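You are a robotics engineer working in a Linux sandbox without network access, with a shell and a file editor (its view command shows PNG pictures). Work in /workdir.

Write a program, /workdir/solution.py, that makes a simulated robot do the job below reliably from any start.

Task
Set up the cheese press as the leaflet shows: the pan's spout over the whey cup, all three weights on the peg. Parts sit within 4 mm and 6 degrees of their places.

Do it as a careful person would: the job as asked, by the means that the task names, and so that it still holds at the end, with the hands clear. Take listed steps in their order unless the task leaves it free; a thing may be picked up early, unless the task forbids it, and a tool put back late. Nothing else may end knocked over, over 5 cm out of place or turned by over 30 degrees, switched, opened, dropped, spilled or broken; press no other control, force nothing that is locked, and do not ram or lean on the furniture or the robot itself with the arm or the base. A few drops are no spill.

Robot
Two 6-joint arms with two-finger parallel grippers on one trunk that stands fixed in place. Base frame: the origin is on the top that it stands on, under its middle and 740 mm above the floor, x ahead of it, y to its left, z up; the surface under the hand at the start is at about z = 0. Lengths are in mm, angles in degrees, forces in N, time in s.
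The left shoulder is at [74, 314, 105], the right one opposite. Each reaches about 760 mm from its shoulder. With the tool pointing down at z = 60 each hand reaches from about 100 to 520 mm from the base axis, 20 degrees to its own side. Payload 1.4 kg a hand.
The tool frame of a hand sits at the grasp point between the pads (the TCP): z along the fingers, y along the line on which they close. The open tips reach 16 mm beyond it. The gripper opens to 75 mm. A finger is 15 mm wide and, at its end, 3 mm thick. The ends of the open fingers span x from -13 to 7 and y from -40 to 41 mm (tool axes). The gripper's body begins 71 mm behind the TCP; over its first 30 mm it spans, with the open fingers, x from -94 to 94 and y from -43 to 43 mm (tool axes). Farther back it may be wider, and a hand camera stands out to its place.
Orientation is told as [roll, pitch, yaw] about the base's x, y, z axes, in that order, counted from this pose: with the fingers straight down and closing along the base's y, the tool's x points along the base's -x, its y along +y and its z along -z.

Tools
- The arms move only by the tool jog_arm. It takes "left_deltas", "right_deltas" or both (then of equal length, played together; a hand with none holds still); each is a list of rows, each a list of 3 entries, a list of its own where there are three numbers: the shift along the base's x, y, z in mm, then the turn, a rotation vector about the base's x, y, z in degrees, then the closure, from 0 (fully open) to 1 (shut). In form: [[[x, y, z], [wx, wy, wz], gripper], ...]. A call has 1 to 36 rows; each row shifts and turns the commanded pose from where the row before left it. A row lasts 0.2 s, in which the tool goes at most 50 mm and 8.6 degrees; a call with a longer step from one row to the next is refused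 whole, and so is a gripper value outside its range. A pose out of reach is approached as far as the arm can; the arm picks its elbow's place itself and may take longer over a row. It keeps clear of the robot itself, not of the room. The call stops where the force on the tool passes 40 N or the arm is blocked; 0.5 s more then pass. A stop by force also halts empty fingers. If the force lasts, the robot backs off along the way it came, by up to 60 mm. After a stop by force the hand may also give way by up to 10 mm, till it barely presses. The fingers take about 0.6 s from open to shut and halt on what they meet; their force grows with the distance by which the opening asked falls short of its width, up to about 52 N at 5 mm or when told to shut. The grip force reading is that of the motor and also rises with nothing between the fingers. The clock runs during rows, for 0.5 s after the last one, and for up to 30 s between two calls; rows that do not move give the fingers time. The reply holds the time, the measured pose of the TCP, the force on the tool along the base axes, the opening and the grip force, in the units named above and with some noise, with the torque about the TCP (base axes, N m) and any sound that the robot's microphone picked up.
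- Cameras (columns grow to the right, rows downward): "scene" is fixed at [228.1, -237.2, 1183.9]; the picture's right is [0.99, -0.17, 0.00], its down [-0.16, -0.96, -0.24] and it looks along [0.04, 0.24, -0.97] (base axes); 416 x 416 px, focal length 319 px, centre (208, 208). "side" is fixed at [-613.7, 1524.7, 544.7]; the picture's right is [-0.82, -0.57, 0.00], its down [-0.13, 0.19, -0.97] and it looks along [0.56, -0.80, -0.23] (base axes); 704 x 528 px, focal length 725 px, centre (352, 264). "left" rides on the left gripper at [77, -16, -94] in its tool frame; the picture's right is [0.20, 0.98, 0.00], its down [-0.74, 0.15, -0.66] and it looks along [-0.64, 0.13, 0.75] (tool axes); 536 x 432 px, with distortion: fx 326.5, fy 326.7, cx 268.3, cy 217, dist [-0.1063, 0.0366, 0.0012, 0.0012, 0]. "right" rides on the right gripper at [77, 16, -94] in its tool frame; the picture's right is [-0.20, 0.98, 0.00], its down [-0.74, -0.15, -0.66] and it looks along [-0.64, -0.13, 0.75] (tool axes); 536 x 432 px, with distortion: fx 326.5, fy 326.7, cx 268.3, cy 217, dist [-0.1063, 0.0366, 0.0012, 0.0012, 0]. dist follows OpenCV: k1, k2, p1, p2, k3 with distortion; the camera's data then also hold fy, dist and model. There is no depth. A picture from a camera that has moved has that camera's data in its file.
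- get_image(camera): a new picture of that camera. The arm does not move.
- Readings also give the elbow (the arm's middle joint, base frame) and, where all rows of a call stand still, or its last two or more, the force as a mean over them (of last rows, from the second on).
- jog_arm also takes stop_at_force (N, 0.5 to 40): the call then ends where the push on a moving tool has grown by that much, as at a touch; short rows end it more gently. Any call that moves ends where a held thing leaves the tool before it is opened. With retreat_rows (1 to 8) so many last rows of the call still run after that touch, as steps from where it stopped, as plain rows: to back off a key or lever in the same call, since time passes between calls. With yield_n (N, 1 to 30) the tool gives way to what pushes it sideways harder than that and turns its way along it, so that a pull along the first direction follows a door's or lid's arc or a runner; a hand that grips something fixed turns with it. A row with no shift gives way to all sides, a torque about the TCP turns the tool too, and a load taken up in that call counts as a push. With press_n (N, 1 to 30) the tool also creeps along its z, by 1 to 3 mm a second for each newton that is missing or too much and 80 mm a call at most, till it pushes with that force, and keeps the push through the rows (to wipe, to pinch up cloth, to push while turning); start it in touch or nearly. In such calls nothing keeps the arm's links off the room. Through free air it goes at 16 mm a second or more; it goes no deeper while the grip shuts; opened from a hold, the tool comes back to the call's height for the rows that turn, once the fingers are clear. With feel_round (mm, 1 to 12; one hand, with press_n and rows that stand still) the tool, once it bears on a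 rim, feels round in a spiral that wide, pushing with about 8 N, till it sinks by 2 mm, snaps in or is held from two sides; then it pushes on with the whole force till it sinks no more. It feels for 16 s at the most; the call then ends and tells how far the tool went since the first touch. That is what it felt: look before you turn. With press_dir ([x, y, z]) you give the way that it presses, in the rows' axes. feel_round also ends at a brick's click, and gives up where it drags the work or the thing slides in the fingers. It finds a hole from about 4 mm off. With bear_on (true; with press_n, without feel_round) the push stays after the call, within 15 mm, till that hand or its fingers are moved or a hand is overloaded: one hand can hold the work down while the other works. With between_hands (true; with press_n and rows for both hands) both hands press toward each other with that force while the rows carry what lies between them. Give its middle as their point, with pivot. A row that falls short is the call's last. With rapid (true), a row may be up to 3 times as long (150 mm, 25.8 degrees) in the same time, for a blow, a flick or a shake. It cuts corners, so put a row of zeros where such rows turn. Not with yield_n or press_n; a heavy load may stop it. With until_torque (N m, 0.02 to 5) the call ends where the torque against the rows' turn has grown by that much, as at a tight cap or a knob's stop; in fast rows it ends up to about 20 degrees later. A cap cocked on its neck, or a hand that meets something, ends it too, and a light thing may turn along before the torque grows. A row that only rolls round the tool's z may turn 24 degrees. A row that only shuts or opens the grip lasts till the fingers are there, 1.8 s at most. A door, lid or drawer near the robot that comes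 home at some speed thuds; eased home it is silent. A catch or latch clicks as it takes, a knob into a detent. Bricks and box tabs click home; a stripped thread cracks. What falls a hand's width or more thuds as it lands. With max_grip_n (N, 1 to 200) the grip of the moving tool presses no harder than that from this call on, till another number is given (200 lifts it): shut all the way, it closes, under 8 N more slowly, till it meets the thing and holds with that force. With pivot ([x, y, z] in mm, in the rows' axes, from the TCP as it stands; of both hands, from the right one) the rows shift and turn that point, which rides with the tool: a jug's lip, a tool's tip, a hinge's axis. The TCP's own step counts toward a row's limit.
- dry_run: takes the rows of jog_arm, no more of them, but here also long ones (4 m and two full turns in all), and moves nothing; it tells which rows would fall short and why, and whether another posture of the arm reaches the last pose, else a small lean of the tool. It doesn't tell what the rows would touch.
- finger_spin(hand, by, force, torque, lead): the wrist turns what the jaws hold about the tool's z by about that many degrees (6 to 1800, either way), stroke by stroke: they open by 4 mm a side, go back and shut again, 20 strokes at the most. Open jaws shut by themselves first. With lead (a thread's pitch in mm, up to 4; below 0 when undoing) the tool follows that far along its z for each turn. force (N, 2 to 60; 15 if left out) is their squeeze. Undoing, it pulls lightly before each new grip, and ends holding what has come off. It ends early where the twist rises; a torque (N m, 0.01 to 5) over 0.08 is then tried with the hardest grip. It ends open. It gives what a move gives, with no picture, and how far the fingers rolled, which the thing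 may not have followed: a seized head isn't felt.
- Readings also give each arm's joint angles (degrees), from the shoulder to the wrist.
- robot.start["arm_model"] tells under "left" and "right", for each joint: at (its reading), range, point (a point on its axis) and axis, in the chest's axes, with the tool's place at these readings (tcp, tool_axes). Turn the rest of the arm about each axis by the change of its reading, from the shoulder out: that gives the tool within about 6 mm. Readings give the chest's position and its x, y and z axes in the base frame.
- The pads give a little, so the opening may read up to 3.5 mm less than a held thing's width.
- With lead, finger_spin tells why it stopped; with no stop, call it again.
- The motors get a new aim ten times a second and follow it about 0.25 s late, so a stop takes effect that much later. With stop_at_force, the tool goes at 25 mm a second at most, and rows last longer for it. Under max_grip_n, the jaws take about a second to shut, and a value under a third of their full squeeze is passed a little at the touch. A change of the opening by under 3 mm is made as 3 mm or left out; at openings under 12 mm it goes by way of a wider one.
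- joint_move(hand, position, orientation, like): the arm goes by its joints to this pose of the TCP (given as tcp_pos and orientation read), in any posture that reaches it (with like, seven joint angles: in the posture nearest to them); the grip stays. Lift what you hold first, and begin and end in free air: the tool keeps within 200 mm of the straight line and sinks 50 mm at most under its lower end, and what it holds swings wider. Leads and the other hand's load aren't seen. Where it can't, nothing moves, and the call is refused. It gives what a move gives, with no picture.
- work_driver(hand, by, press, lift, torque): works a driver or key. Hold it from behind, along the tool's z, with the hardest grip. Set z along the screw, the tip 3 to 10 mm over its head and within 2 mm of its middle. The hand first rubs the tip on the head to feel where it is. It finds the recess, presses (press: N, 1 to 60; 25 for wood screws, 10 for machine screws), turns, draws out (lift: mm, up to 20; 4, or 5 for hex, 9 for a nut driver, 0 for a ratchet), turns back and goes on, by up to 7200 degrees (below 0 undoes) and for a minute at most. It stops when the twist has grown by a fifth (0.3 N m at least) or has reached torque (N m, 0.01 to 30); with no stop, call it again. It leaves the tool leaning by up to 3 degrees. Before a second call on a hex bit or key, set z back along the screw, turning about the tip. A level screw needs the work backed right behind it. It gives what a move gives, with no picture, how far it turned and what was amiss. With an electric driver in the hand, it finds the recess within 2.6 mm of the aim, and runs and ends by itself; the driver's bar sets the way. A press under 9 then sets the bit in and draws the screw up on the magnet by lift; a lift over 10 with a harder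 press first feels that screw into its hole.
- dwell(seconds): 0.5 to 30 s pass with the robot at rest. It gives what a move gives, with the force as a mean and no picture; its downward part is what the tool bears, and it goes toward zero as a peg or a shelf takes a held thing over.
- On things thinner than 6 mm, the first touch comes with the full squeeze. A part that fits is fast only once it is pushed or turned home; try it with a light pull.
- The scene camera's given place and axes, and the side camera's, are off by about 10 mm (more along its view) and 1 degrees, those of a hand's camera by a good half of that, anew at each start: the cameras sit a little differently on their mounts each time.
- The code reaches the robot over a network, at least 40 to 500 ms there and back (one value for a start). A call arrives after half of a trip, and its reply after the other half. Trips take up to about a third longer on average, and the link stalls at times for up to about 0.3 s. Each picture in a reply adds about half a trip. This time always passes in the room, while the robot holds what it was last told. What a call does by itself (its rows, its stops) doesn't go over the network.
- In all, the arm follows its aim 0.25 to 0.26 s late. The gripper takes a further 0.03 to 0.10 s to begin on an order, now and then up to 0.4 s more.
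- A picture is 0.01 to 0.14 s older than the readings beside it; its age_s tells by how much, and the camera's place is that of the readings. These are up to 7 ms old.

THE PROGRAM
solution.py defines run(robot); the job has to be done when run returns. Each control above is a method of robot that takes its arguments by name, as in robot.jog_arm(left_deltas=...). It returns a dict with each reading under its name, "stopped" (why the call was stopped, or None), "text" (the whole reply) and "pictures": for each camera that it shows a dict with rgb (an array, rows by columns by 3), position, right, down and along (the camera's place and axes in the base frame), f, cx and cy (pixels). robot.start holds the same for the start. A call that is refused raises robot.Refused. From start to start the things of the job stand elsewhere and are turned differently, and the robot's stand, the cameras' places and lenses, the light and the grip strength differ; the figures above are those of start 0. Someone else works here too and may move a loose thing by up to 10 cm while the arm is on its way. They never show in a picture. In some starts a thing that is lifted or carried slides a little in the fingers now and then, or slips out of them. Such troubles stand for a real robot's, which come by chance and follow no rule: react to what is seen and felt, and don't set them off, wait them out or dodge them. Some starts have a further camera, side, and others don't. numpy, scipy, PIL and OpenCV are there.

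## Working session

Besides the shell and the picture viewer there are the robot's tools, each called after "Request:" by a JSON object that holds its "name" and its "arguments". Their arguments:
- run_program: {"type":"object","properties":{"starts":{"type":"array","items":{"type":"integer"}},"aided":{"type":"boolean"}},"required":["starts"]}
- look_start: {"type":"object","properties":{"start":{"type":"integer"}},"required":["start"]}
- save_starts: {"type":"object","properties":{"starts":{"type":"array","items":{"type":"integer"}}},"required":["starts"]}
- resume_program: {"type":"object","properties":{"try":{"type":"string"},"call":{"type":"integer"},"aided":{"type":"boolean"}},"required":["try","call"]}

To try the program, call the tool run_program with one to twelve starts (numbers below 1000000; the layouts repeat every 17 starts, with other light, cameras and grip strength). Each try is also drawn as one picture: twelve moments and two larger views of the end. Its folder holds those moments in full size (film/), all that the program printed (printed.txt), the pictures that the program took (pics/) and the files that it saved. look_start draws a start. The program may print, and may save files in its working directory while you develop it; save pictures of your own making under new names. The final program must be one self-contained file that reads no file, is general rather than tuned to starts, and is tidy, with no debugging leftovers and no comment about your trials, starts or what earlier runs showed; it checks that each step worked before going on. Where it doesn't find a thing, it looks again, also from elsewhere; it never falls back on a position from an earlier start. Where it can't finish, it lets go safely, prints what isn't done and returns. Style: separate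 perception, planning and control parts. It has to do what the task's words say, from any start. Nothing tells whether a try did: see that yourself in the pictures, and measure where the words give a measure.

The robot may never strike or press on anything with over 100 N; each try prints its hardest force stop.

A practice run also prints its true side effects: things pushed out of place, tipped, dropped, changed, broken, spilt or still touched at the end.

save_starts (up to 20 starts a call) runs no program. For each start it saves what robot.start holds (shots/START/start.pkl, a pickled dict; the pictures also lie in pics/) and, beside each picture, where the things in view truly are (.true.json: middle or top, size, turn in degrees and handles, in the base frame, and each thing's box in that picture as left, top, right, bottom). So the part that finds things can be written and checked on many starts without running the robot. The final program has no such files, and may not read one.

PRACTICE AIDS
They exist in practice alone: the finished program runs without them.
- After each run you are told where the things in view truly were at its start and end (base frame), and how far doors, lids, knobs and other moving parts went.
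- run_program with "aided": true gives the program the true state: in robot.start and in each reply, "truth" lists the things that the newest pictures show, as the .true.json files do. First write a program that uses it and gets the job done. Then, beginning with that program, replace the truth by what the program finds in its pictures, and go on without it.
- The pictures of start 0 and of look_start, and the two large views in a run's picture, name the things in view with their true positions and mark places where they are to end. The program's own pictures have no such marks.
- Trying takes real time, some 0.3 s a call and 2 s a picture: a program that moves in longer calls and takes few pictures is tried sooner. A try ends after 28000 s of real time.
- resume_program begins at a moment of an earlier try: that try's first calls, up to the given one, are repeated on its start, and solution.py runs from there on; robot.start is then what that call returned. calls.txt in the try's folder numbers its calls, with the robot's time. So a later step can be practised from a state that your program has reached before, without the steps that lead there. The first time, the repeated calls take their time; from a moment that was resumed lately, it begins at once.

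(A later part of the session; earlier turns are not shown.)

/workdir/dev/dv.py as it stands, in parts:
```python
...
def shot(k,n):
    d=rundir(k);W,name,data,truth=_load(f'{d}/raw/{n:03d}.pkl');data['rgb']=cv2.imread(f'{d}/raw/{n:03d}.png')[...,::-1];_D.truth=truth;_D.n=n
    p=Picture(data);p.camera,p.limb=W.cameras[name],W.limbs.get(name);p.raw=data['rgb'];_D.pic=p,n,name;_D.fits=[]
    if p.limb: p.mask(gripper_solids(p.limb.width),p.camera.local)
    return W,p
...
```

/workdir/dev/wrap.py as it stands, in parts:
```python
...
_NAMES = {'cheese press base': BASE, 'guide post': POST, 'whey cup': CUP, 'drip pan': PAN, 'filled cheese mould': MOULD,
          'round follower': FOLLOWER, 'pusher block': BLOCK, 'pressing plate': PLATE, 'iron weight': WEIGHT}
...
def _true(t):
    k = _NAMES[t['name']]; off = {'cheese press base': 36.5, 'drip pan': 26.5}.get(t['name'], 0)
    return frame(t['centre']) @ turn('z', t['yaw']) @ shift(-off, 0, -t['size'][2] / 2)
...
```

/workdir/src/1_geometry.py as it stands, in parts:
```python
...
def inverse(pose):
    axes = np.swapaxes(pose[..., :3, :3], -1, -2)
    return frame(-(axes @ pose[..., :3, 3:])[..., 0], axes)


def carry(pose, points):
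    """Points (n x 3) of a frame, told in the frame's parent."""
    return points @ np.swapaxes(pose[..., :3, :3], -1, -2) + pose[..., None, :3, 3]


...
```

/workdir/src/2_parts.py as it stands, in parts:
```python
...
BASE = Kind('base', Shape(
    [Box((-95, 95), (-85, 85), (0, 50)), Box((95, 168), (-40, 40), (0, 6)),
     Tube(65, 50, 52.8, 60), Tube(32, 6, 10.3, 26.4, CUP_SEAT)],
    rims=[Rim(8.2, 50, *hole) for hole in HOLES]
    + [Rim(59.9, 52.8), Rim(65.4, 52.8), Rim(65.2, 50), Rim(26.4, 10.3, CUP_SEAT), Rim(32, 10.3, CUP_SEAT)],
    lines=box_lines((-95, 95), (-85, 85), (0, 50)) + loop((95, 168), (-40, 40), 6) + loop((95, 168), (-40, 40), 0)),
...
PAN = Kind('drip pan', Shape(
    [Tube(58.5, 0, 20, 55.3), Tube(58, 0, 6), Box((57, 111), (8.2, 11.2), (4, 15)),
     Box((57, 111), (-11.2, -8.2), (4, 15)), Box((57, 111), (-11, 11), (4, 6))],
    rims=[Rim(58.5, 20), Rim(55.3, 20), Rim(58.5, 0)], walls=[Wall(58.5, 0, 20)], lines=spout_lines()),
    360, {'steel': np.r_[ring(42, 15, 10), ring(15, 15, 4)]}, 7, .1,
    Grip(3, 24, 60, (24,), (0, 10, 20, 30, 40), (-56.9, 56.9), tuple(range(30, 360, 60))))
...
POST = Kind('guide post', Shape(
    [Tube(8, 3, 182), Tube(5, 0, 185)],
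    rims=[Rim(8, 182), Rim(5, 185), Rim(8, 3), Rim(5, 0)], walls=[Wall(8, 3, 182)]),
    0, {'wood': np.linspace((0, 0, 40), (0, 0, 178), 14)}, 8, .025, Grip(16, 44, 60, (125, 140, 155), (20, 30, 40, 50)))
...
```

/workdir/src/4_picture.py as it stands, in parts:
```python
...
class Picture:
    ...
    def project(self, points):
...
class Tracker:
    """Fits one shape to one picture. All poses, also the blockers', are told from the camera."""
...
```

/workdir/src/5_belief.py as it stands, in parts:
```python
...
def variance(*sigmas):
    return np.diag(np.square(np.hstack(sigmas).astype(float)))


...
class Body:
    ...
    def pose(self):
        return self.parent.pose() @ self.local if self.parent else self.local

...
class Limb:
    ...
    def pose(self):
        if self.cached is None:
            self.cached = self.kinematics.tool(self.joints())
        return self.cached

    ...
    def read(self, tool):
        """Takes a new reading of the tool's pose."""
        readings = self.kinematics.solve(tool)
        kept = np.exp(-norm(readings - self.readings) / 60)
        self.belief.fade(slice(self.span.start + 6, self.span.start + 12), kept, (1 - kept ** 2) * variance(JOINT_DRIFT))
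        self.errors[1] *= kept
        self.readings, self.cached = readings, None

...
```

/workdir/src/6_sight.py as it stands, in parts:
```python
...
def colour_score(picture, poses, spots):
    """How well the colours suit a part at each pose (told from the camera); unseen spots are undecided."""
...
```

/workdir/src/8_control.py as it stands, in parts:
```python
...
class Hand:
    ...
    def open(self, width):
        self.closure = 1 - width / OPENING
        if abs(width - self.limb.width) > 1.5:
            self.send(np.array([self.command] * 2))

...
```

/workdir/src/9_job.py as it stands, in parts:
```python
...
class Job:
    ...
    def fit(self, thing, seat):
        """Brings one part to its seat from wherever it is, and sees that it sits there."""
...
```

View /workdir/tmp/a.png

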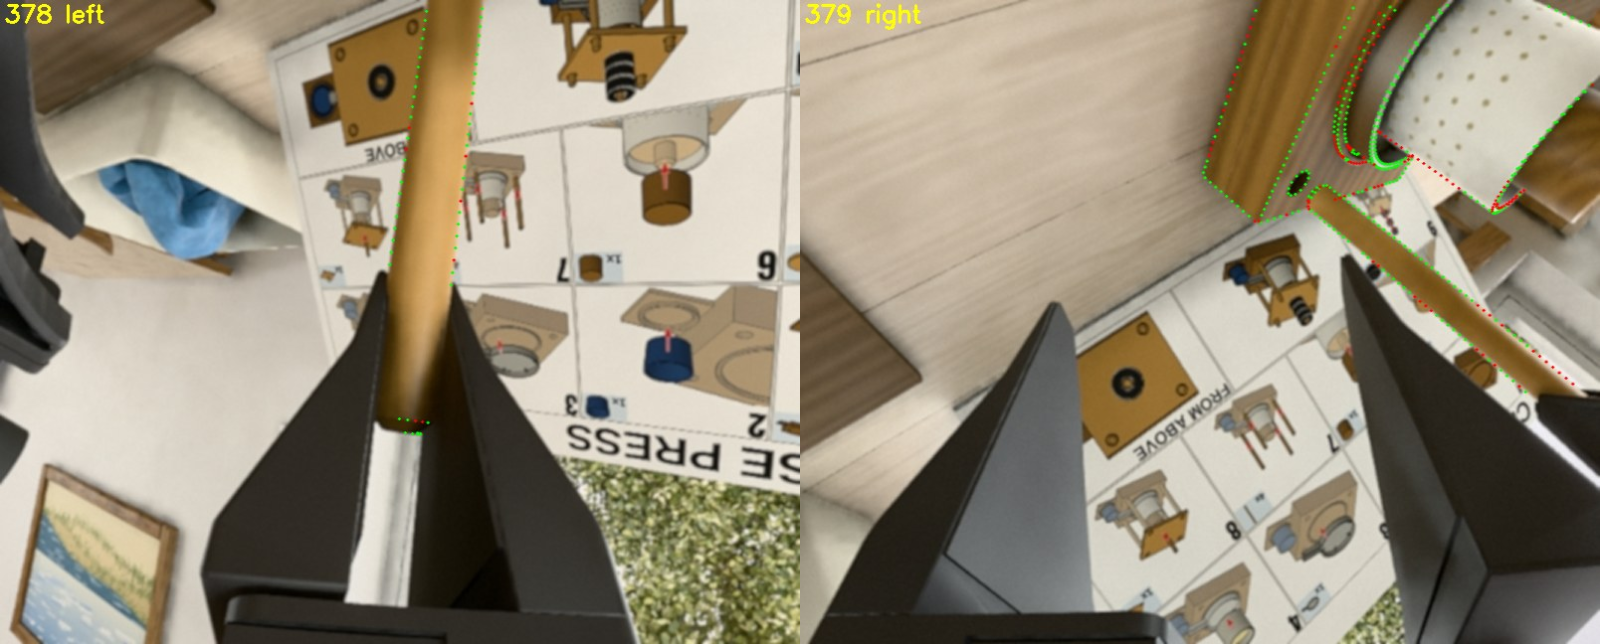

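```bash
cd /workdir/runs && awk '/^fit pos/{f=1} f' 017_start104/out.txt | grep -v '^  File\|^    \| mv ' | cut -c1-200 | head -24; echo; awk '/^fit pos/{f++} f==2' 017_start106/out.txt | grep -v '^  File\|^    ' | cut -c1-190 | tail -32
```

```text
fit pos #326 t496
pick pos #326 t496
  #327 open l (44,) -> w43.9 f0.0
  #330 see l: pos75/73d2[-12,9,0|1/0] pos69/83d1[-12,10,0|1/0] pos64/81d2[-13,10,0|1/0] pos58/78d1[-14,10,0|0/0]
  #333 see l: pos70/90d2[-12,10,0|0/0] pos69/78d1[-13,10,0|1/0] pos67/93d1[-15,9,1|1/0] pos68/77d1[-16,9,1|1/0]
  #336 shut l (60,) -> w14.5 f60.2
  #339 see l: pos76/67d8[-9,11,-3|2/0] pos70/88d1[-13,10,0|1/0] pos66/89d0[-15,9,1|2/0] pos67/56d0[-16,9,1|2/0]
  move left goal [436.7  34.7  19.9] value 2.22 lean 30 grasp [  0.   0. 155.] held [  0.    0.2 158.3]
place pos #339 t517
TROUBLE in place: Trouble('the guide post lies badly in the hand') @['place', 'plan_placing']
recover  #339 t517
place pos #340 t520
TROUBLE in place: Trouble('the guide post lies badly in the hand') @['place', 'plan_placing']
recover  #340 t520
set_aside pos #341 t522
place pos #341 t522
watch right #343 t524
  #346 open r (75,) -> w75.0 f0.1
  #347 see l: pos75/66d2[-9,11,-5|0/2] pos73/67d1[-13,10,-0|1/0] pos65/79d0[-15,9,1|2/0] pos64/59d1[-16,8,1|2/0]
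  #348 see r: bas73/109d1[-3,8,-0|0/0] pla90/56d2[-13,6,2|0/0] mou81/59d1[-2,8,-0|0/0] wei67/113d1[-8,8,2|0/0] wei71/116d0[-10,10,1|1/0] pos93/70d4[-9,13,-4|2/2] pos78/68d0[-13,10,-0|1/0] pos71/63d0[-
  #353 see l: pos76/66d4[-8,12,-3|1/3] pos67/90d1[-13,11,-0|1/0] pos65/88d0[-15,9,1|2/0] pos73/52d0[-16,8,1|2/0]
  #354 see r: bas75/105d0[-3,8,-0|0/0] pla90/56d0[-13,6,2|0/0] mou81/57d0[-2,8,-0|0/0] wei67/113d0[-9,8,2|0/0] wei72/116d0[-10,10,1|1/0] pos87/66d3[-9,13,-3|1/3] pos79/68d0[-13,11,-0|1/0] pos75/63d0[-
  #357 see l: pos77/66d3[-8,11,-6|1/2] pos66/85d1[-13,11,-0|1/0] pos64/88d0[-15,9,1|2/0] pos71/59d0[-16,8,1|2/0]
  #358 see r: bas77/104d0[-3,8,-0|0/0] pla89/56d0[-13,6,2|0/0] mou81/58d0[-2,8,-0|0/0] wei68/113d0[-8,8,2|0/0] wei74/116d0[-10,10,1|1/0] pos86/60d5[-9,13,-6|1/2] pos79/68d0[-13,11,-0|1/0] pos75/63d0[-

watch right #513 t548
  #515 t553 mv r v40 n1 d386 to[408 -18 194] off[ 0.2 -1.5  0.1] 0.6deg F[-3 -3 -3] 
  #516 open r (75,) -> w74.8 f0.1
  #517 see l: pos69/69d8[7,-10,3|3/4]
  #518 see r: bas61/227d1[3,-6,0|0/0] pan57/239d1[4,-6,-0|0/0] mou68/138d0[4,-6,-1|1/0] wei77/58d2[8,-7,2|0/0] pos66/105d1[2,-7,-0|0/0] pos76/66d5[5,-11,2|4/4]
  #520 t558 mv l v12 n1 d6 to[438 178 219] off[ 0.1  0.3 -1.2] 0.3deg F[ 2 -1  1] 
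  #521 see l: pos74/69d2[5,-10,2|0/1]
  #522 see r: bas61/221d0[3,-6,0|0/0] pan60/241d1[4,-6,-0|0/0] mou67/138d0[4,-6,-1|0/0] wei81/58d0[8,-7,2|0/0] pos61/105d0[2,-7,-0|0/0] pos71/77d2[4,-11,2|0/1]
  #524 t560 mv l v12 n1 d5 to[438 178 212] off[-0.8 -0.2 -0.2] 0.1deg F[ 2 -1  2] 
lower pos #524 t560
  #526 t562 mv l v4 n2 d6 to[438 178 206] off[0.8 0.5 2.8] 0.6deg F[ 1 -2  4] 
  #528 t564 mv l v4 n2 d6 to[438 178 203] off[1.4 0.1 5.6] 1.0deg F[-1  0  5] 
  #530 t565 mv l v4 n2 d6 to[438 178 203] off[ 0.7 -0.9  4.2] 0.8deg F[-1 -1  6] 
  #532 t567 mv l v4 n2 d6 to[438 178 201] off[ 2.1 -1.6  6.6] 1.4deg F[0 0 4] 
  #534 t569 mv l v4 n2 d6 to[438 178 201] off[ 1.7 -0.9 -6.9] 0.5deg F[ 1 -1  2] 
  #536 t571 mv l v4 n3 d10 to[438 178 185] off[ 1.  -1.8  1.8] 0.5deg F[ 3 -1  1] 
  #538 t572 mv l v4 n2 d6 to[438 178 181] off[ 0.8 -1.1  2.5] 0.6deg F[ 2 -1  2] 
  #540 t574 mv l v4 n2 d5 to[438 178 178] off[ 0.4 -1.9  2.6] 0.6deg F[ 2 -1  4] 
  #542 t576 mv l v4 n2 d3 to[438 178 178] off[ 0.7 -0.   2.6] 0.6deg F[0 0 4] 
  #544 t577 mv l v4 n2 d3 to[438 178 178] off[ 0.6 -0.5  1.8] 0.5deg F[-1  0  5] 
  #546 t578 mv l v4 n2 d0 to[439 178 180] off[0.3 0.2 0.9] 0.4deg F[ 1 -1  2] 
  #547 see l: mou50/68d5[4,-6,-1|0/0] pos76/67d2[8,-10,3|1/0]
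  #548 see r: bas60/214d1[3,-6,-0|0/0] pan60/239d1[4,-6,-0|0/0] mou66/141d0[4,-6,-1|0/0] wei79/58d0[8,-7,2|0/0] pos63/105d0[2,-7,-0|0/0] posW61>74/49d14[5,-3,3|4/0]
  #550 t582 mv l v4 n2 d4 to[441 177 180] off[2.4 4.1 3.9] 1.5deg F[-1  0  5] 
  #552 t584 mv l v4 n2 d6 to[441 177 180] off[1.8 2.7 3.1] 1.5deg F[-1  1  6] 
  #554 t586 mv l v4 n8 d4 to[441 177 180] off[1.5 4.2 3. ] 1.5deg F[3 0 8] 
  #556 t588 mv l v4 n8 d5 to[441 177 180] off[2.1 4.4 2. ] 1.5deg F[ 1  0 11] 
  #557 t588 mv l v4 n2 d0 to[443 181 182] off[-0.  0. -0.] 0.0deg F[ 1  0 11] 
Traceback (most recent call last):
Refused: row 1 steps farther than a row can; nothing moved

end #557 t588 real1031 cpu97
```

```bash
cd /workdir/runs && for s in 108 113 112 105 111; do echo == $s; grep -E 'find pan|^fit|^search' 017_start$s/out.txt | head -8 | cut -c1-100;  grep -oE '#[0-9]+ see .:|~?pan[0-9W>]+/[0-9]+d[0-9]+\[[^]]*\]' 017_start$s/out.txt | tr '\n' ' ' | sed -E 's/(#[0-9]+ see .: )+(#[0-9]+ see .:)/\2/g' | cut -c1-700; echo; done
```

```text
== 108
  #5 find pan True [ 168.9 -230.2    6.7] [-19,-47,0|2/8]
fit cup #29 t76
fit pan #72 t132
fit mou #114 t200
fit fol #235 t356
search fol #239 t364
fit blo #308 t462
#76 see r: pan69/292d5[3,-53,1|8/8] #79 see r: pan68/372d1[3,-53,1|8/8] #85 see r: pan59/326d4[1,-54,2|7/7] #92 see r: pan62/327d1[-51,-6,-3|2/2] #93 see l: pan44/294d2[-50,-7,-2|1/2] #98 see r: pan65/326d1[-49,-7,-2|1/0] #99 see l: pan49/303d1[-49,-7,-1|0/1] #106 see r: pan73/277d1[-51,-7,-2|1/0] #107 see l: pan54/267d1[-51,-7,-1|0/0] #113 see r: pan72/377d1[-51,-7,-1|0/0] #114 see l: pan56/279d1[-51,-7,-1|0/0] #132 see r: pan95/43d1[-51,-8,-1|0/0] #133 see l: pan57/169d1[-51,-8,-1|0/0] #136 see r: pan87/67d0[-51,-7,-1|0/0] #137 see l: pan60/170d1[-51,-8,-1|0/0] #154 see r: pan88/123d0[-50,-8,-1|0/0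] #155 see l: pan60/176d0[-50,-8,-1|0/0] #160 see r: pan80/123d1[-51,-8,-0|0/0] #161 see l: p

== 113
  #5 find pan True [ 232.3 -244.2    6.2] [4,4,-2|1/0]
fit cup #29 t66
fit pan #64 t115
fit mou #154 t223
fit fol #207 t290
fit blo #271 t364
fit pos #343 t446
#68 see r: pan56/462d4[-5,-0,-1|1/0] #71 see r: pan57/545d0[-4,-0,-1|1/0] #89 see l: panW27>58/407d14[-7,2,-2|1/0] #92 see l: pan58/380d1[-7,2,-2|1/0] #102 see l: pan62/291d7[-4,2,-1|2/1] #108 see l: pan51/291d2[-2,-3,1|1/2] #109 see r: ~pan39/108d3[-2,-4,1|1/2] #114 see l: pan57/285d3[-1,-1,-0|0/1] #115 see r: ~pan40/102d4[-1,-1,-0|0/1] #128 see l: pan51/289d1[-2,-1,1|0/1] #129 see r: ~pan40/82d4[-2,-1,1|0/1] #138 see l: pan48/290d3[2,0,-0|1/1] #139 see r: ~pan38/81d7[2,0,-0|1/1] #146 see l: pan47/291d0[2,0,-1|0/2] #147 see r: pan44/93d7[-4,-2,-0|1/2] #153 see l: pan56/360d2[-6,-5,1|0/0] #154 see r: pan60/98d1[-5,-5,1|1/0] #175 see r: pan64/131d3[-6,-4,0|0/0] #176 see l: pan47/190d1[-5,-4,0

== 112
  #5 find pan False [ 490. -284.    7.] [240,-66,-1|0/0]
search pan #29 t64
  #34 find pan False [298. -52.   7.] [95,146,-1|0/0]
  #37 find pan False [ 146. -462.    7.] [-62,-276,-1|0/0]
  #40 find pan False [ 186. -248.    7.] [-62,-64,-1|0/0]
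  #43 find pan False [ 226. -106.    7.] [-11,71,-1|0/0]
  #46 find pan False [242.  60.   7.] [12,288,-1|0/0]
  #49 find pan False [150. 314.   7.] [-67,540,-1|0/0]
#70 see l: 

== 105
  #5 find pan False [142. 288.   7.] [-84,524,-1|0/0]
search pan #31 t74
  #36 find pan False [458. -48.   7.] [274,158,-1|0/0]
  #39 find pan False [ 154. -458.    7.] [-37,-219,-1|0/0]
  #42 find pan True [ 216.4 -190.6    6.6] [3,2,-1|1/0]
fit cup #42 t94
fit pan #141 t221
fit mou #193 t285
#64 see l: pan67/66d3[3,3,-0|1/0] #70 see l: pan67/67d0[3,3,-0|1/0] #74 see l: pan67/67d0[3,3,-1|0/0] #78 see l: pan64/68d0[3,3,-1|0/0] #92 see l: pan65/68d0[3,3,-1|0/0] #99 see l: pan64/68d0[3,3,-1|0/0] #104 see l: pan64/62d4[3,3,-1|0/0] #147 see l: pan77/280d5[3,3,-1|0/0] #150 see l: pan71/286d2[4,3,-1|0/0] #164 see l: pan71/259d4[3,4,-1|0/0] #169 see l: pan70/260d1[-3,6,-3|1/1] #170 see r: pan54/250d2[-3,7,-1|1/1] #173 see l: pan67/259d1[-3,5,-1|1/1] #174 see r: pan54/248d2[-3,7,0|1/1] #185 see l: pan69/258d2[-3,5,-1|1/1] #186 see r: pan57/216d1[-3,6,0|0/1] #192 see l: pan68/269d2[-3,6,-1|0/0] #193 see r: pan57/228d1[-3,6,-1|0/0] #213 see l: pan94/32d0[-3,6,-1|0/0] #214 see r: pan62/238d1

== 111
  #5 find pan False [190. 320.   7.] [12,540,-1|0/0]
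search pan #29 t64
  #34 find pan False [518. 164.   7.] [315,369,-1|0/0]
  #37 find pan False [ 210. -482.    7.] [34,-251,-1|0/0]
  #40 find pan True [ 200.2 -257.2    4. ] [-5,0,-4|1/0]
fit cup #40 t83
fit pan #77 t128
fit mou #127 t187
#81 see r: pan72/431d5[-5,2,-1|0/0] #84 see r: pan66/479d1[-6,2,-1|0/0] #90 see r: pan49/378d4[-4,1,-0|0/1] #99 see r: pan57/376d1[-1,5,-0|1/1] #100 see l: pan63/179d5[-0,0,-1|2/1] #105 see r: pan57/376d4[-1,3,0|1/0] #106 see l: pan68/174d4[-0,0,-1|1/0] #119 see r: pan57/378d3[-1,3,-0|0/0] #120 see l: pan83/144d2[-0,1,-1|0/0] #126 see r: pan75/440d3[-0,4,-0|0/0] #127 see l: panW57>81/196d3[0,1,-1|0/0] #145 see r: pan87/37d2[-1,3,0|0/0] #146 see l: pan82/154d1[0,2,-0|0/0] #151 see r: pan84/67d1[0,2,0|0/0] #152 see l: pan80/153d0[0,2,-0|0/0] #173 see r: pan60/133d1[0,2,-0|0/0] #174 see l: pan82/150d1[0,2,-0|0/0] #179 see r: pan74/146d1[1,2,-0|0/0] #180 see l: pan84/149d1[1,2,-0|0/0] #189 see r
```

```bash
cd /workdir && python3 - <<'E'
import cv2,numpy as np
ims=[]
for s in (108,112,105,111):
    im=cv2.imread(f'runs/017_start{s}/raw/005.png'); ims.append(cv2.resize(im[150:400,150:350],None,fx=2,fy=2,interpolation=cv2.INTER_CUBIC))
top=np.hstack(ims)
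b=[cv2.resize(cv2.imread(f'runs/017_start{s}/ov/{n:03d}.jpg'),(533,430),interpolation=cv2.INTER_AREA) for s,n in ((108,79),(113,108),(113,147))]
bot=np.hstack(b+[np.zeros((430,1,3),np.uint8)])
cv2.imwrite('tmp/a.png',np.vstack([top,bot]))
E
```

```text
(no output)
```

View /workdir/tmp/a.png

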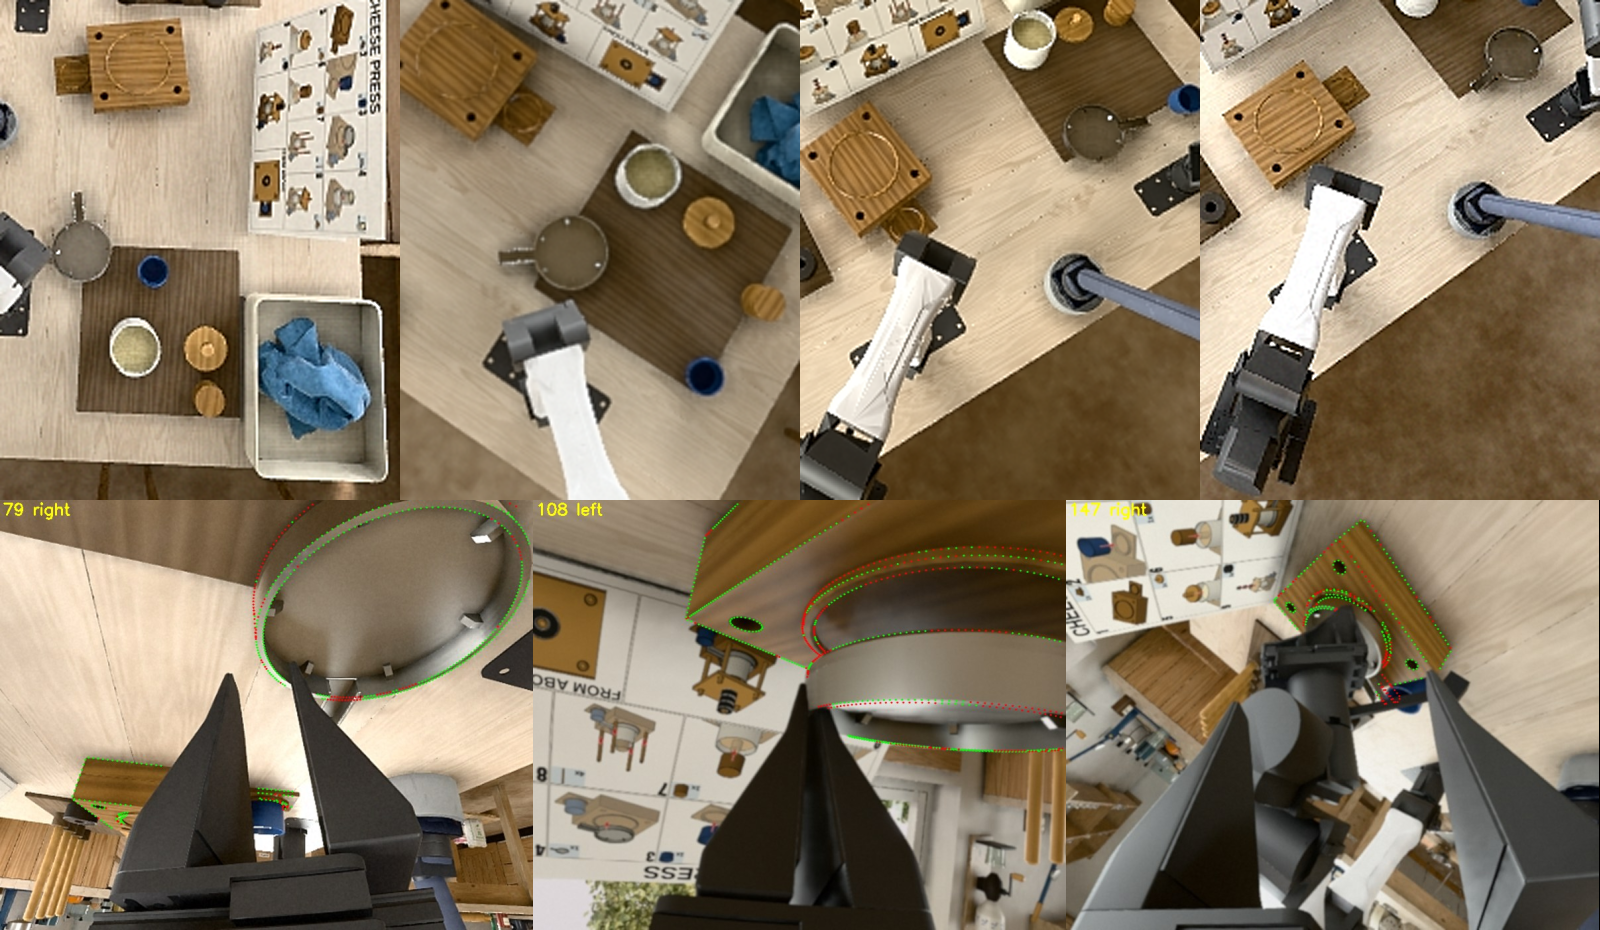

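```bash
cd /workdir/runs && for s in 102 103 104 105 106 107 108 109 110 111 113; do echo -n "$s: "; grep -E '^pick| shut ' 017_start$s/out.txt | awk '/^pick/{n=$2} / shut /{printf "%s:%s%s/%s ", n,$3,$6,$7}' | cut -c1-330; echo; done; awk '/^fit pan/{f=1} /^fit mou/{f=0} f' 017_start113/out.txt | cut -c1-170 | head -75
```

```text
102: cup:rw54.2/f13.4 cup:lw55.2/f15.1 pan:rw0.0/f35.0 pan:pick:shut/to pan:lw2.5/f51.9 mou:rw4.5/f52.0 fol:rw20.5/f35.2 blo:rw50.8/f36.6 pos:lw14.5/f52.3 pos:lw14.5/f52.1 pos:lw14.8/f52.2 pos:lw14.8/f51.5 pla:lw15.2/f51.8 wei:lw54.2/f52.3 wei:lw55.5/f52.0 

103: cup:rw54.6/f14.1 pan:lw2.9/f51.8 mou:rw4.9/f52.4 fol:rw20.8/f35.8 blo:rw51.0/f36.2 pos:lw14.6/f51.6 pos:lw14.6/f51.8 pos:lw14.8/f52.1 pos:lw14.6/f52.2 pla:lw15.1/f52.5 wei:lw55.4/f52.0 wei:lw55.4/f52.2 wei:lw54.1/f52.0 

104: cup:rw55.0/f16.7 pan:rw0.0/f44.2 pan:pick:shut/to pan:rw3.4/f60.0 mou:rw4.2/f60.0 fol:rw20.7/f35.0 blo:rw51.1/f35.1 pos:lw14.5/f60.2 

105: cup:rw54.1/f14.7 cup:lw54.1/f14.8 pan:lw3.1/f55.0 mou:lw4.7/f56.1 fol:rw20.8/f37.3 

106: cup:rw55.2/f15.2 pan:rw3.2/f56.2 mou:rw4.2/f56.2 fol:rw20.8/f33.4 blo:rw50.5/f36.1 pos:lw14.5/f56.1 pos:rw14.5/f55.8 pos:rw14.5/f55.9 pos:lw14.8/f55.7 

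107: cup:rw55.9/f9.7 cup:lw55.5/f8.7 pan:rw3.3/f55.0 mou:rw4.8/f54.9 fol:rw20.7/f32.5 blo:rw51.1/f33.4 pos:lw14.4/f55.1 pos:lw14.4/f54.8 pos:lw14.8/f55.2 pos:lw14.4/f55.3 pla:lw15.2/f55.2 wei:lw55.1/f55.1 wei:lw55.1/f54.8 

108: cup:rw55.5/f14.3 pan:rw3.7/f50.4 mou:rw4.4/f49.7 mou:lw4.8/f49.8 fol:rw20.7/f39.0 

109: cup:rw55.0/f16.2 pan:rw2.7/f60.4 mou:rw4.4/f60.2 fol:rw20.8/f35.4 blo:rw50.8/f35.6 pos:lw14.7/f59.7 pos:lw14.5/f60.4 pos:lw14.7/f60.0 pos:lw14.7/f60.0 pla:lw15.1/f60.6 wei:lw54.0/f60.6 wei:lw54.8/f60.1 wei:lw55.4/f59.9 

110: cup:rw55.0/f15.9 cup:lw54.5/f15.3 pan:rw2.5/f56.2 mou:rw5.0/f55.8 fol:rw20.8/f37.8 blo:rw50.2/f37.9 pos:lw14.5/f56.1 pos:lw14.5/f55.6 pos:lw14.5/f56.0 pos:lw14.5/f56.6 pla:lw15.2/f55.9 wei:lw55.5/f56.0 wei:lw55.5/f56.4 wei:lw54.8/f55.8 

111: cup:rw55.1/f14.5 pan:rw3.5/f51.6 mou:rw5.2/f52.2 fol:rw20.6/f35.7 

113: cup:rw54.4/f10.7 pan:rw0.0/f38.5 pan:pick:shut/to pan:lw2.9/f50.8 mou:rw4.3/f51.3 fol:rw20.9/f37.6 blo:rw50.8/f40.1 pos:lw14.8/f50.8 

fit pan #64 t115
pick pan #64 t115
  #65 open r (24,) -> w23.4 f0.0
  #67 t125 mv r v40 n1 d308 to[ 240 -187   90] off[0.7 2.2 1. ] 0.6deg F[2 2 1] 
  #68 see r: pan56/462d4[-5,-0,-1|1/0] mou73/79d1[-4,2,-0|1/0] fol66/109d1[-4,1,-1|1/0]
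  #70 t128 mv r v12 n4 d34 to[ 251 -198   62] off[-0.  -0.7 -1. ] 0.3deg F[-1  1  1] 
  #71 see r: pan57/545d0[-4,-0,-1|1/0] mou88/52d1[-4,2,0|1/0] fol65/89d0[-4,1,-1|0/0]
  #73 t132 mv r v12 n4 d31 to[ 260 -204   32] off[1.4 2.3 2. ] 0.8deg F[0 2 4] 
  #75 t133 mv r v12 n1 d3 to[ 260 -204   32] off[1.2 2.6 1.9] 0.7deg F[0 1 6] 
  #77 t135 mv r v12 n1 d3 to[ 260 -204   32] off[1.2 2.5 1.8] 0.6deg F[1 1 6] 
  #79 t137 mv r v12 n1 d3 to[ 260 -204   32] off[1.4 2.  1.7] 0.6deg F[-1  2  6] 
  #80 shut r (60,) -> w0.0 f38.5
  #81 open r (24,) -> w24.1 f0.3
  #83 t142 mv r v12 n7 d67 to[ 246 -189   93] off[ 0.6 -2.1 -0.6] 1.1deg F[ 1 -1 -2] 
TROUBLE in pick: Trouble('the fingers shut to 0 mm on the drip pan') @['pick', 'grip']
recover  #83 t142
pick pan #83 t142
  #84 open l (24,) -> w24.1 f0.1
rest right #84 t144
  #86 t147 mv r v40 n1 d219 to[ 257 -372  215] off[-3.1 -2.7  0.3] 0.8deg F[ 1  0 -2] 
  #88 t152 mv l v40 n1 d543 to[ 175 -199   82] off[ 4.4 -1.4  4. ] 1.0deg F[1 4 0] 
  #89 see l: panW27>58/407d14[-7,2,-2|1/0] fol58/126d7[-4,0,-1|0/0]
  #91 t155 mv l v12 n4 d34 to[ 175 -216   56] off[-1.   1.   1.9] 0.5deg F[-1  0  2] 
  #92 see l: pan58/380d1[-7,2,-2|1/0] fol55/118d1[-4,0,-1|0/0] ~blo32/76d1[-4,1,-1|1/0]
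  #94 t158 mv l v12 n4 d34 to[ 172 -237   32] off[ 0.7 -0.2  3.4] 0.3deg F[-1  6  0] 
  #96 t160 mv l v12 n1 d3 to[ 172 -237   32] off[ 0.4 -0.5 -1. ] 0.3deg F[0 1 1] 
  #97 shut l (60,) -> w2.9 f50.8
  #99 t164 mv l v12 n4 d38 to[ 172 -238   68] off[ -0.4   4.2 -13.5] 2.0deg F[ 1  0 -3] 
  #101 t166 mv l v12 n2 d14 to[ 172 -238   68] off[-1.7 -0.7 -3.7] 0.6deg F[ 2 -2 -4] 
  #102 see l: pan62/291d7[-4,2,-1|2/1]
  move left goal [378.3  83.1  50. ] value 0.96 lean 40 grasp [-28.5  49.3  24. ] held [-25.4  52.   23.2]
place pan #102 t166
  #104 t173 mv l v26 n2 d344 to[388  26  92] off[-2.1 -0.3  1.7] 0.7deg F[ 0 -1 -1] 
watch right #104 t173
  #106 t180 mv r v40 n1 d245 to[ 353 -157  271] off[ 1.  -1.1 -1.5] 0.1deg F[-2 -1 -2] 
  #107 open r (75,) -> w74.9 f0.0
  #108 see l: bas52/352d6[-4,0,0|0/0] pan51/291d2[-2,-3,1|1/2]
  #109 see r: bas49/250d1[-3,1,0|0/0] ~pan39/108d3[-2,-4,1|1/2]
  #111 t185 mv l v12 n2 d11 to[389  26  89] off[-0.1 -2.8  0.7] 0.8deg F[-1  0  1] 
  #113 t187 mv l v12 n1 d3 to[389  26  89] off[ 0.  -0.2 -1.6] 0.0deg F[-2  2 -2] 
  #114 see l: bas56/361d1[-3,1,0|0/0] pan57/285d3[-1,-1,-0|0/1]
  #115 see r: bas48/248d0[-3,1,0|0/0] ~pan40/102d4[-1,-1,-0|0/1]
  #117 t190 mv l v12 n1 d7 to[389  24  82] off[-1.2 -1.5  0.7] 0.3deg F[-1  0 -1] 
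  #119 t192 mv l v12 n1 d2 to[389  24  82] off[ 0.6  0.1 -0.2] 0.1deg F[ 0 -1 -1] 
lower pan #119 t192
  #121 t194 mv l v4 n2 d6 to[389  24  76] off[ 0.4 -0.7  1.9] 0.1deg F[1 0 0] 
  #123 t196 mv l v4 n2 d4 to[389  24  74] off[ 0.3 -0.8  3.8] 0.5deg F[ 3 -4  0] 
  #125 t198 mv l v4 n2 d4 to[389  24  74] off[ 0.7 -0.2  2.4] 0.5deg F[0 1 4] 
  #127 t199 mv l v4 n2 d0 to[389  24  77] off[-0.3 -0.6  1.1] 0.1deg F[ 0 -1 -1] 
  #128 see l: bas56/374d1[-3,0,0|0/0] pan51/289d1[-2,-1,1|0/1]
  #129 see r: bas48/223d1[-2,1,0|0/0] ~pan40/82d4[-2,-1,1|0/1]
  #131 t203 mv l v4 n2 d4 to[389  24  74] off[1.5 1.  2.9] 0.3deg F[-1  0  2] 
  #133 t205 mv l v4 n2 d3 to[389  24  74] off[ 0.3 -0.7  2.6] 0.4deg F[ 0 -2  4] 
  #135 t208 mv l v4 n8 d3 to[389  24  74] off[0.8 0.2 2.3] 0.4deg F[ 1 -2  5] 
  #137 t209 mv l v4 n2 d0 to[389  24  77] off[0.  0.2 0.9] 0.3deg F[-1  2  0] 
  #138 see l: bas55/374d1[-2,0,0|0/0] pan48/290d3[2,0,-0|1/1]
  #139 see r: bas51/218d0[-2,0,0|0/0] ~pan38/81d7[2,0,-0|1/1]
  #141 t213 mv l v4 n2 d3 to[387  23  75] off[1.9 0.8 2.2] 0.8deg F[ 2 -1  0] 
  #143 t215 mv l v4 n2 d3 to[387  23  75] off[1.7 0.4 1.3] 0.7deg F[1 0 4] 
  #145 t216 mv l v4 n2 d0 to[389  23  77] off[0.7 0.8 1.1] 0.2deg F[-1  1 -2] 
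  #146 see l: bas56/372d1[-2,0,0|0/0] pan47/291d0[2,0,-1|0/2]
  #147 see r: bas52/227d0[-2,0,0|0/0] pan44/93d7[-4,-2,-0|1/2]
  lower misfit [3.1 2.4 1.2]
release pan bas #147 t216
  #149 t219 mv l v12 n1 d0 to[390  24  78] off[-0.2 -0.4 -0. ] 0.1deg F[0 1 0] 
  #150 open l (19,) -> w18.7 f0.2
  #152 t223 mv l v12 n5 d45 to[362  15 112] off[-0.6 -0.9 -1. ] 0.5deg F[ 2  0 -2] 
  #153 see l: bas55/359d1[-2,-0,0|0/0] pan56/360d2[-6,-5,1|0/0] wei60/100d1[-7,2,1|1/0]
  #154 see r: bas54/226d1[-2,0,0|0/0] pan60/98d1[-5,-5,1|1/0]
  fit misfit [2.6 0.9 1.1]
```

```bash
cd /workdir/runs && for s in 103 108; do grep -B7 -A8 '^TROUBLE' 017_start$s/out.txt | cut -c1-170; echo; done; grep -h 'find.*False\|calibrate False' 017_start*/out.txt | grep -v pan; grep -ohE '[a-z]{3}W[0-9]+>[0-9]+/[0-9]+d[0-9]+' 017_start*/out.txt | tr '\n' ' '; head -c 1500 017_start103/printed.txt; ls 017_start103
```

```text
  #180 see l: bas68/279d1[2,-3,-0|0/0] pan76/168d0[4,-3,-0|0/0] mou62/140d1[3,-3,-1|1/0] wei89/87d0[3,-4,2|1/0] cup73/77d0[2,-3,0|0/0] wei79/118d0[3,-4,1|1/0]
  fit misfit [ 1.5 -0.5  0.7]
fit fol #180 t248
pick fol #180 t248
  #181 open r (44,) -> w43.7 f0.0
  #183 t257 mv r v40 n2 d510 to[ 390 -393   87] off[1.3 0.8 5. ] 1.2deg F[3 0 0] 
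  #184 see r: ~fol6/233d2[15,-65,-1|0/0] blo54/82d4[-3,-3,2|13/13]
TROUBLE in pick: Missing('the follower was not in sight') @['pick', 'expect']
recover  #184 t257
search fol #184 t257
rest left #184 t257
  #186 t264 mv l v40 n1 d367 to[-60 472 215] off[ 0.1 -1.8 -1.7] 0.7deg F[ 2  0 -2] 
rest right #186 t264
  #188 t269 mv r v40 n1 d476 to[ -60 -472  215] off[ 1.3  3.  -0.8] 0.5deg F[ 0 -2  0] 
  #189 find fol True [ 417.2 -339.6    7. ] [1,-4,-2|2/0]
pick fol #189 t269

  #235 see r: bas72/335d1[3,2,-0|0/0] pan56/190d1[-50,-8,-0|0/0] mou57/160d1[2,2,0|1/0] cup78/82d1[2,2,1|0/0]
  fit misfit [1.1 0.4 0.5]
fit fol #235 t356
pick fol #235 t356
  #236 open r (44,) -> w44.0 f0.1
  #238 t364 mv r v40 n1 d414 to[ 397 -402   92] off[ 2.5  2.5 -0.7] 0.7deg F[-2  1 -2] 
  #239 see r: ~fol6/232d1[-12,-95,-3|1/0] ~blo34/114d3[3,-4,6|12/0]
TROUBLE in pick: Missing('the follower was not in sight') @['pick', 'expect']
recover  #239 t364
search fol #239 t364
rest left #239 t364
  #241 t373 mv l v40 n2 d471 to[-60 472 215] off[ 3.5  1.2 -2.3] 0.5deg F[1 0 1] 
rest right #241 t373
  #243 t378 mv r v40 n1 d483 to[ -60 -472  215] off[ 2.8 -0.2 -2.7] 0.5deg F[ 1 -1 -2] 
  #244 find fol True [ 444.4 -314.2    7. ] [1,-1,-2|7/0]
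pick fol #244 t378

  #5 find pla False [0. 0. 0.] [-242,-441,-8|0/0]
  #35 find pla False [0. 0. 0.] [-242,-441,-8|0/0]
  #38 find pla False [0. 0. 0.] [-242,-441,-8|0/0]
  #41 find pla False [0. 0. 0.] [-242,-441,-8|0/0]
  #44 find pla False [0. 0. 0.] [-242,-441,-8|0/0]
  #47 find pla False [0. 0. 0.] [-242,-441,-8|0/0]
panW61>79/198d2 bloW37>81/50d3 weiW65>79/110d5 weiW10>63/109d5 weiW13>77/54d4 weiW34>57/102d5 panW32>72/455d16 panW35>48/172d2 posW61>74/49d14 panW58>74/201d2 weiW58>70/108d5 weiW17>59/111d4 panW57>81/196d3 cupW44>58/86d2 panW27>58/407d14 mouW47>59/131d4 calls.txt
film
film.png
out.txt
ov
pics
printed.txt
raw
sends.pkl
snap
solution.py
```

```bash
cd /workdir && cat dev/dv.py dev/lib.py && cat > dev/colstat.py <<'E'
import sys,glob,pickle;sys.path.insert(0,'/workdir/dev')
from dv import *
import lib
from collections import defaultdict
rows=defaultdict(list)
for d in sorted(glob.glob('/workdir/runs/01[7-9]_start*')+glob.glob('/workdir/runs/0[2-9]*_start*')):
    if not os.path.exists(d+'/raw/005.pkl'): continue
    W,p,tr=shot(d,5)[:3]
    print(d[-12:],np.median(p.image.reshape(-1,3),0),end=' ')
    for t in tr:
        k=lib._NAMES.get(t['name'])
        if k is None or k is POST: continue
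        T=inverse(p.camera.pose())@lib._true(t)
        f=Tracker(p,k.shape).fit(T,variance(12,12,2,1,1,2),W.random)
        print(f"{k.name.split()[-1][:3]}{f.quality*100:.0f}/{colour_score(p,f.pose,k.spots)*100:.0f}",end=' ')
        if k is PAN:
            u=p.project(carry(f.pose,k.spots['steel'])).round().astype(int);c=np.median(p.image[u[:,1],u[:,0]],0);print(c.round(),end=' ')
    print()
E
python3 dev/colstat.py
```

```text
"""src + wrapper helpers for loading snapshots"""
import glob as _g, os as _o
_o.environ.setdefault('OPENBLAS_NUM_THREADS','1')
for _f in sorted(_g.glob('/workdir/src/[0-9]*.py')): exec(compile(open(_f).read(),_f,'exec'))
RESUME=None;TRACE=[]
exec(compile(open('/workdir/dev/wrap.py').read(),'wrap','exec'))
_D.out=sys.stdout;load=_load;D=_D;flush=_flush;short=_short;err=_err
_fc=_U.find_class
_U.find_class=lambda s,m,n: globals()[n] if m.startswith('<') else pickle.Unpickler.find_class(s,m,n)
def rundir(k): return sorted(_g.glob(f'/workdir/runs/*{k}*'))[-1]
def shot(k,n):
    d=rundir(k);W,name,data,truth=_load(f'{d}/raw/{n:03d}.pkl');data['rgb']=cv2.imread(f'{d}/raw/{n:03d}.png')[...,::-1];_D.truth=truth;_D.n=n
    p=Picture(data);p.camera,p.limb=W.cameras[name],W.limbs.get(name);p.raw=data['rgb'];_D.pic=p,n,name;_D.fits=[]
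    if p.limb: p.mask(gripper_solids(p.limb.width),p.camera.local)
    return W,p
def show():
    n=_D.pic[1];os.chdir('/workdir/tmp');os.makedirs('ov',exist_ok=True);_flush();cv2.imwrite('a.png',cv2.imread(f'ov/{n:03d}.jpg'))
"""loads the src sections into this module"""
import glob as _g, os as _o
_o.environ.setdefault('OPENBLAS_NUM_THREADS','1')
for _f in sorted(_g.glob('/workdir/src/[0-9]*.py')): exec(compile(open(_f).read(),_f,'exec'))
np.set_printoptions(precision=2,suppress=True,linewidth=170)
cv2.setNumThreads(1)
def draw(p,items,scale=2,gamma=1,crop=False):
    """items: (tracker,pose[,colour])"""
    im=cv2.resize((255*(np.clip(p.raw if hasattr(p,'raw') else p.image,0,255)[...,::-1]/255.)**gamma).astype(np.uint8),None,fx=scale,fy=scale,interpolation=cv2.INTER_CUBIC)
    U=[]
    for it in items:
        t,T=it[:2];P,D=t.visible(T)
        if len(P)==0: continue
        u,n,_=t.linearise(T,P,D);o,c=p.nearest_edges(u,n,1.5);w=c/(1+(o/.9)**4);U.append(u)
        for a,b in zip(u,w):
            c=((a+.5)*scale-.5)*16
            cv2.circle(im,(int(c[0]),int(c[1])),int(8*max(scale,1.5)*.8),it[2] if len(it)>2 else (0,255,0) if b>.35 else (0,0,255),-1,cv2.LINE_AA,4)
    if crop and U:
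        U=np.concatenate(U)*scale;a=np.maximum(U.min(0)-15,0).astype(int);b=(U.max(0)+15).astype(int);im=im[a[1]:b[1],a[0]:b[0]]
    return im
def sheet(ims,cols,out,size=None):
    if size: ims=[cv2.resize(i,None,fx=(k:=min(size[0]/i.shape[1],size[1]/i.shape[0])),fy=k,interpolation=cv2.INTER_AREA) for i in ims]
    H=max(i.shape[0] for i in ims);W=max(i.shape[1] for i in ims);M=np.zeros((H*((len(ims)+cols-1)//cols),W*cols,3),np.uint8)
    for k,i in enumerate(ims):M[k//cols*H:k//cols*H+i.shape[0],k%cols*W:k%cols*W+i.shape[1]]=i
    cv2.imwrite(out,M)
def label(im,t,y=16):
    im=np.ascontiguousarray(im);cv2.putText(im,t,(4,y),0,.55,(0,0,0),3);cv2.putText(im,t,(4,y),0,.55,(0,255,255),1);return imTraceback (most recent call last):
  File "/workdir/dev/colstat.py", line 8, in <module>
    W,p,tr=shot(d,5)[:3]
           ~~~~^^^^^
  File "/workdir/dev/dv.py", line 12, in shot
    d=rundir(k);W,name,data,truth=_load(f'{d}/raw/{n:03d}.pkl');data['rgb']=cv2.imread(f'{d}/raw/{n:03d}.png')[...,::-1];_D.truth=truth;_D.n=n
  File "/workdir/dev/dv.py", line 10, in rundir
    def rundir(k): return sorted(_g.glob(f'/workdir/runs/*{k}*'))[-1]
                          ~~~~~~~~~~~~~~~~~~~~~~~~~~~~~~~~~~~~~~~^^^^
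IndexError: list index out of range
```

```bash
cd /workdir && cat > dev/colstat.py <<'E'
import sys,glob,pickle;sys.path.insert(0,'/workdir/dev')
exec(open('/workdir/dev/dv.py').read())
for d in sorted(glob.glob(f'/workdir/runs/{sys.argv[1]}_start*')):
    if not os.path.exists(d+'/raw/005.pkl'): continue
    W,p=shot(d.split('/')[-1],5);tr=D.truth
    print(d[-3:],np.median(p.image.reshape(-1,3),0).round(),end=' ')
    for t in tr:
        k=_NAMES.get(t['name'])
        if k is None or k is POST: continue
        T=inverse(p.camera.pose())@_true(t)
        if k is BASE:
            f=Tracker(p,k.shape).fit(T,variance(20,20,15,1,1,2),W.random);fix=f.pose@inverse(T)
        f=Tracker(p,k.shape).fit(fix@T,variance(8,8,2,1,1,2),W.random)
        print(f"{k.name.split()[-1][:3]}{f.quality*100:.0f}/{colour_score(p,f.pose,k.spots)*100:.0f}",end=' ')
        if k is PAN:
            u=p.project(carry(f.pose,k.spots['steel'])).round().astype(int);c=np.median(p.image[u[:,1],u[:,0]],0);print(c.round(),end=' ')
    print()
E
python3 dev/colstat.py 017; python3 - <<'E'
import cv2,numpy as np
a=cv2.imread('/workdir/runs/017_start109/raw/005.png');cv2.imwrite('/workdir/tmp/a.png',cv2.resize(a,None,fx=2,fy=2,interpolation=cv2.INTER_CUBIC))
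E
```

```text
102 [122. 102.  80.] bas65/100 cup71/100 pan48/100 [113. 103.  92.] mou78/94 fol75/98 blo85/100 pla63/94 wei61/100 wei77/100 wei77/100 
103 [121. 102.  80.] bas59/100 cup63/100 pan70/100 [109.  98.  81.] mou73/100 fol75/100 blo55/98 pla77/100 wei75/99 wei76/100 wei77/100 
104 [116. 104.  81.] bas62/100 cup57/100 pan30/98 [97. 96. 82.] mou72/99 fol72/100 blo41/100 pla70/100 wei82/100 wei55/100 wei67/100 
105 [138. 116.  87.] bas63/100 cup47/89 pan54/21 [83. 69. 45.] mou80/92 fol57/100 blo72/100 pla79/100 wei60/99 wei70/98 wei73/100 
106 [115. 103.  91.] bas68/100 cup68/100 pan53/82 [79. 73. 68.] mou79/93 fol81/99 blo69/100 pla80/99 wei72/100 wei74/100 wei81/100 
107 [124. 110.  93.] bas63/100 cup62/100 pan69/100 [95. 88. 73.] mou75/99 fol75/100 blo65/95 pla81/100 wei63/96 wei72/100 wei69/100 
108 [127. 107.  82.] bas72/100 cup71/100 pan65/100 [116. 106.  91.] mou79/100 fol83/100 blo71/100 pla65/100 wei72/100 wei70/98 wei73/100 
109 [87. 78. 72.] bas65/84 cup68/100 pan32/68 [71. 70. 75.] mou82/78 fol73/92 blo73/87 pla36/36 wei82/100 wei70/100 wei80/100 
110 [126. 113.  89.] bas60/100 cup63/100 pan61/65 [79. 69. 48.] mou81/100 fol68/95 blo58/95 pla84/100 wei70/79 wei78/92 wei75/100 
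111 [132. 112.  86.] bas67/100 cup73/100 pan54/62 [87. 74. 54.] mou79/98 fol69/100 blo73/95 pla85/98 wei72/100 wei73/100 wei78/100 
112 [123. 104.  79.] bas53/100 cup67/100 pan70/52 [95. 81. 56.] mou71/93 fol79/100 blo37/100 pla66/100 wei67/99 wei55/65 wei67/100 
113 [126. 108.  82.] bas60/100 cup70/100 pan70/100 [116. 109.  92.] mou79/100 fol80/100 blo69/100 pla71/100 wei68/100 wei57/99 wei67/100 
```

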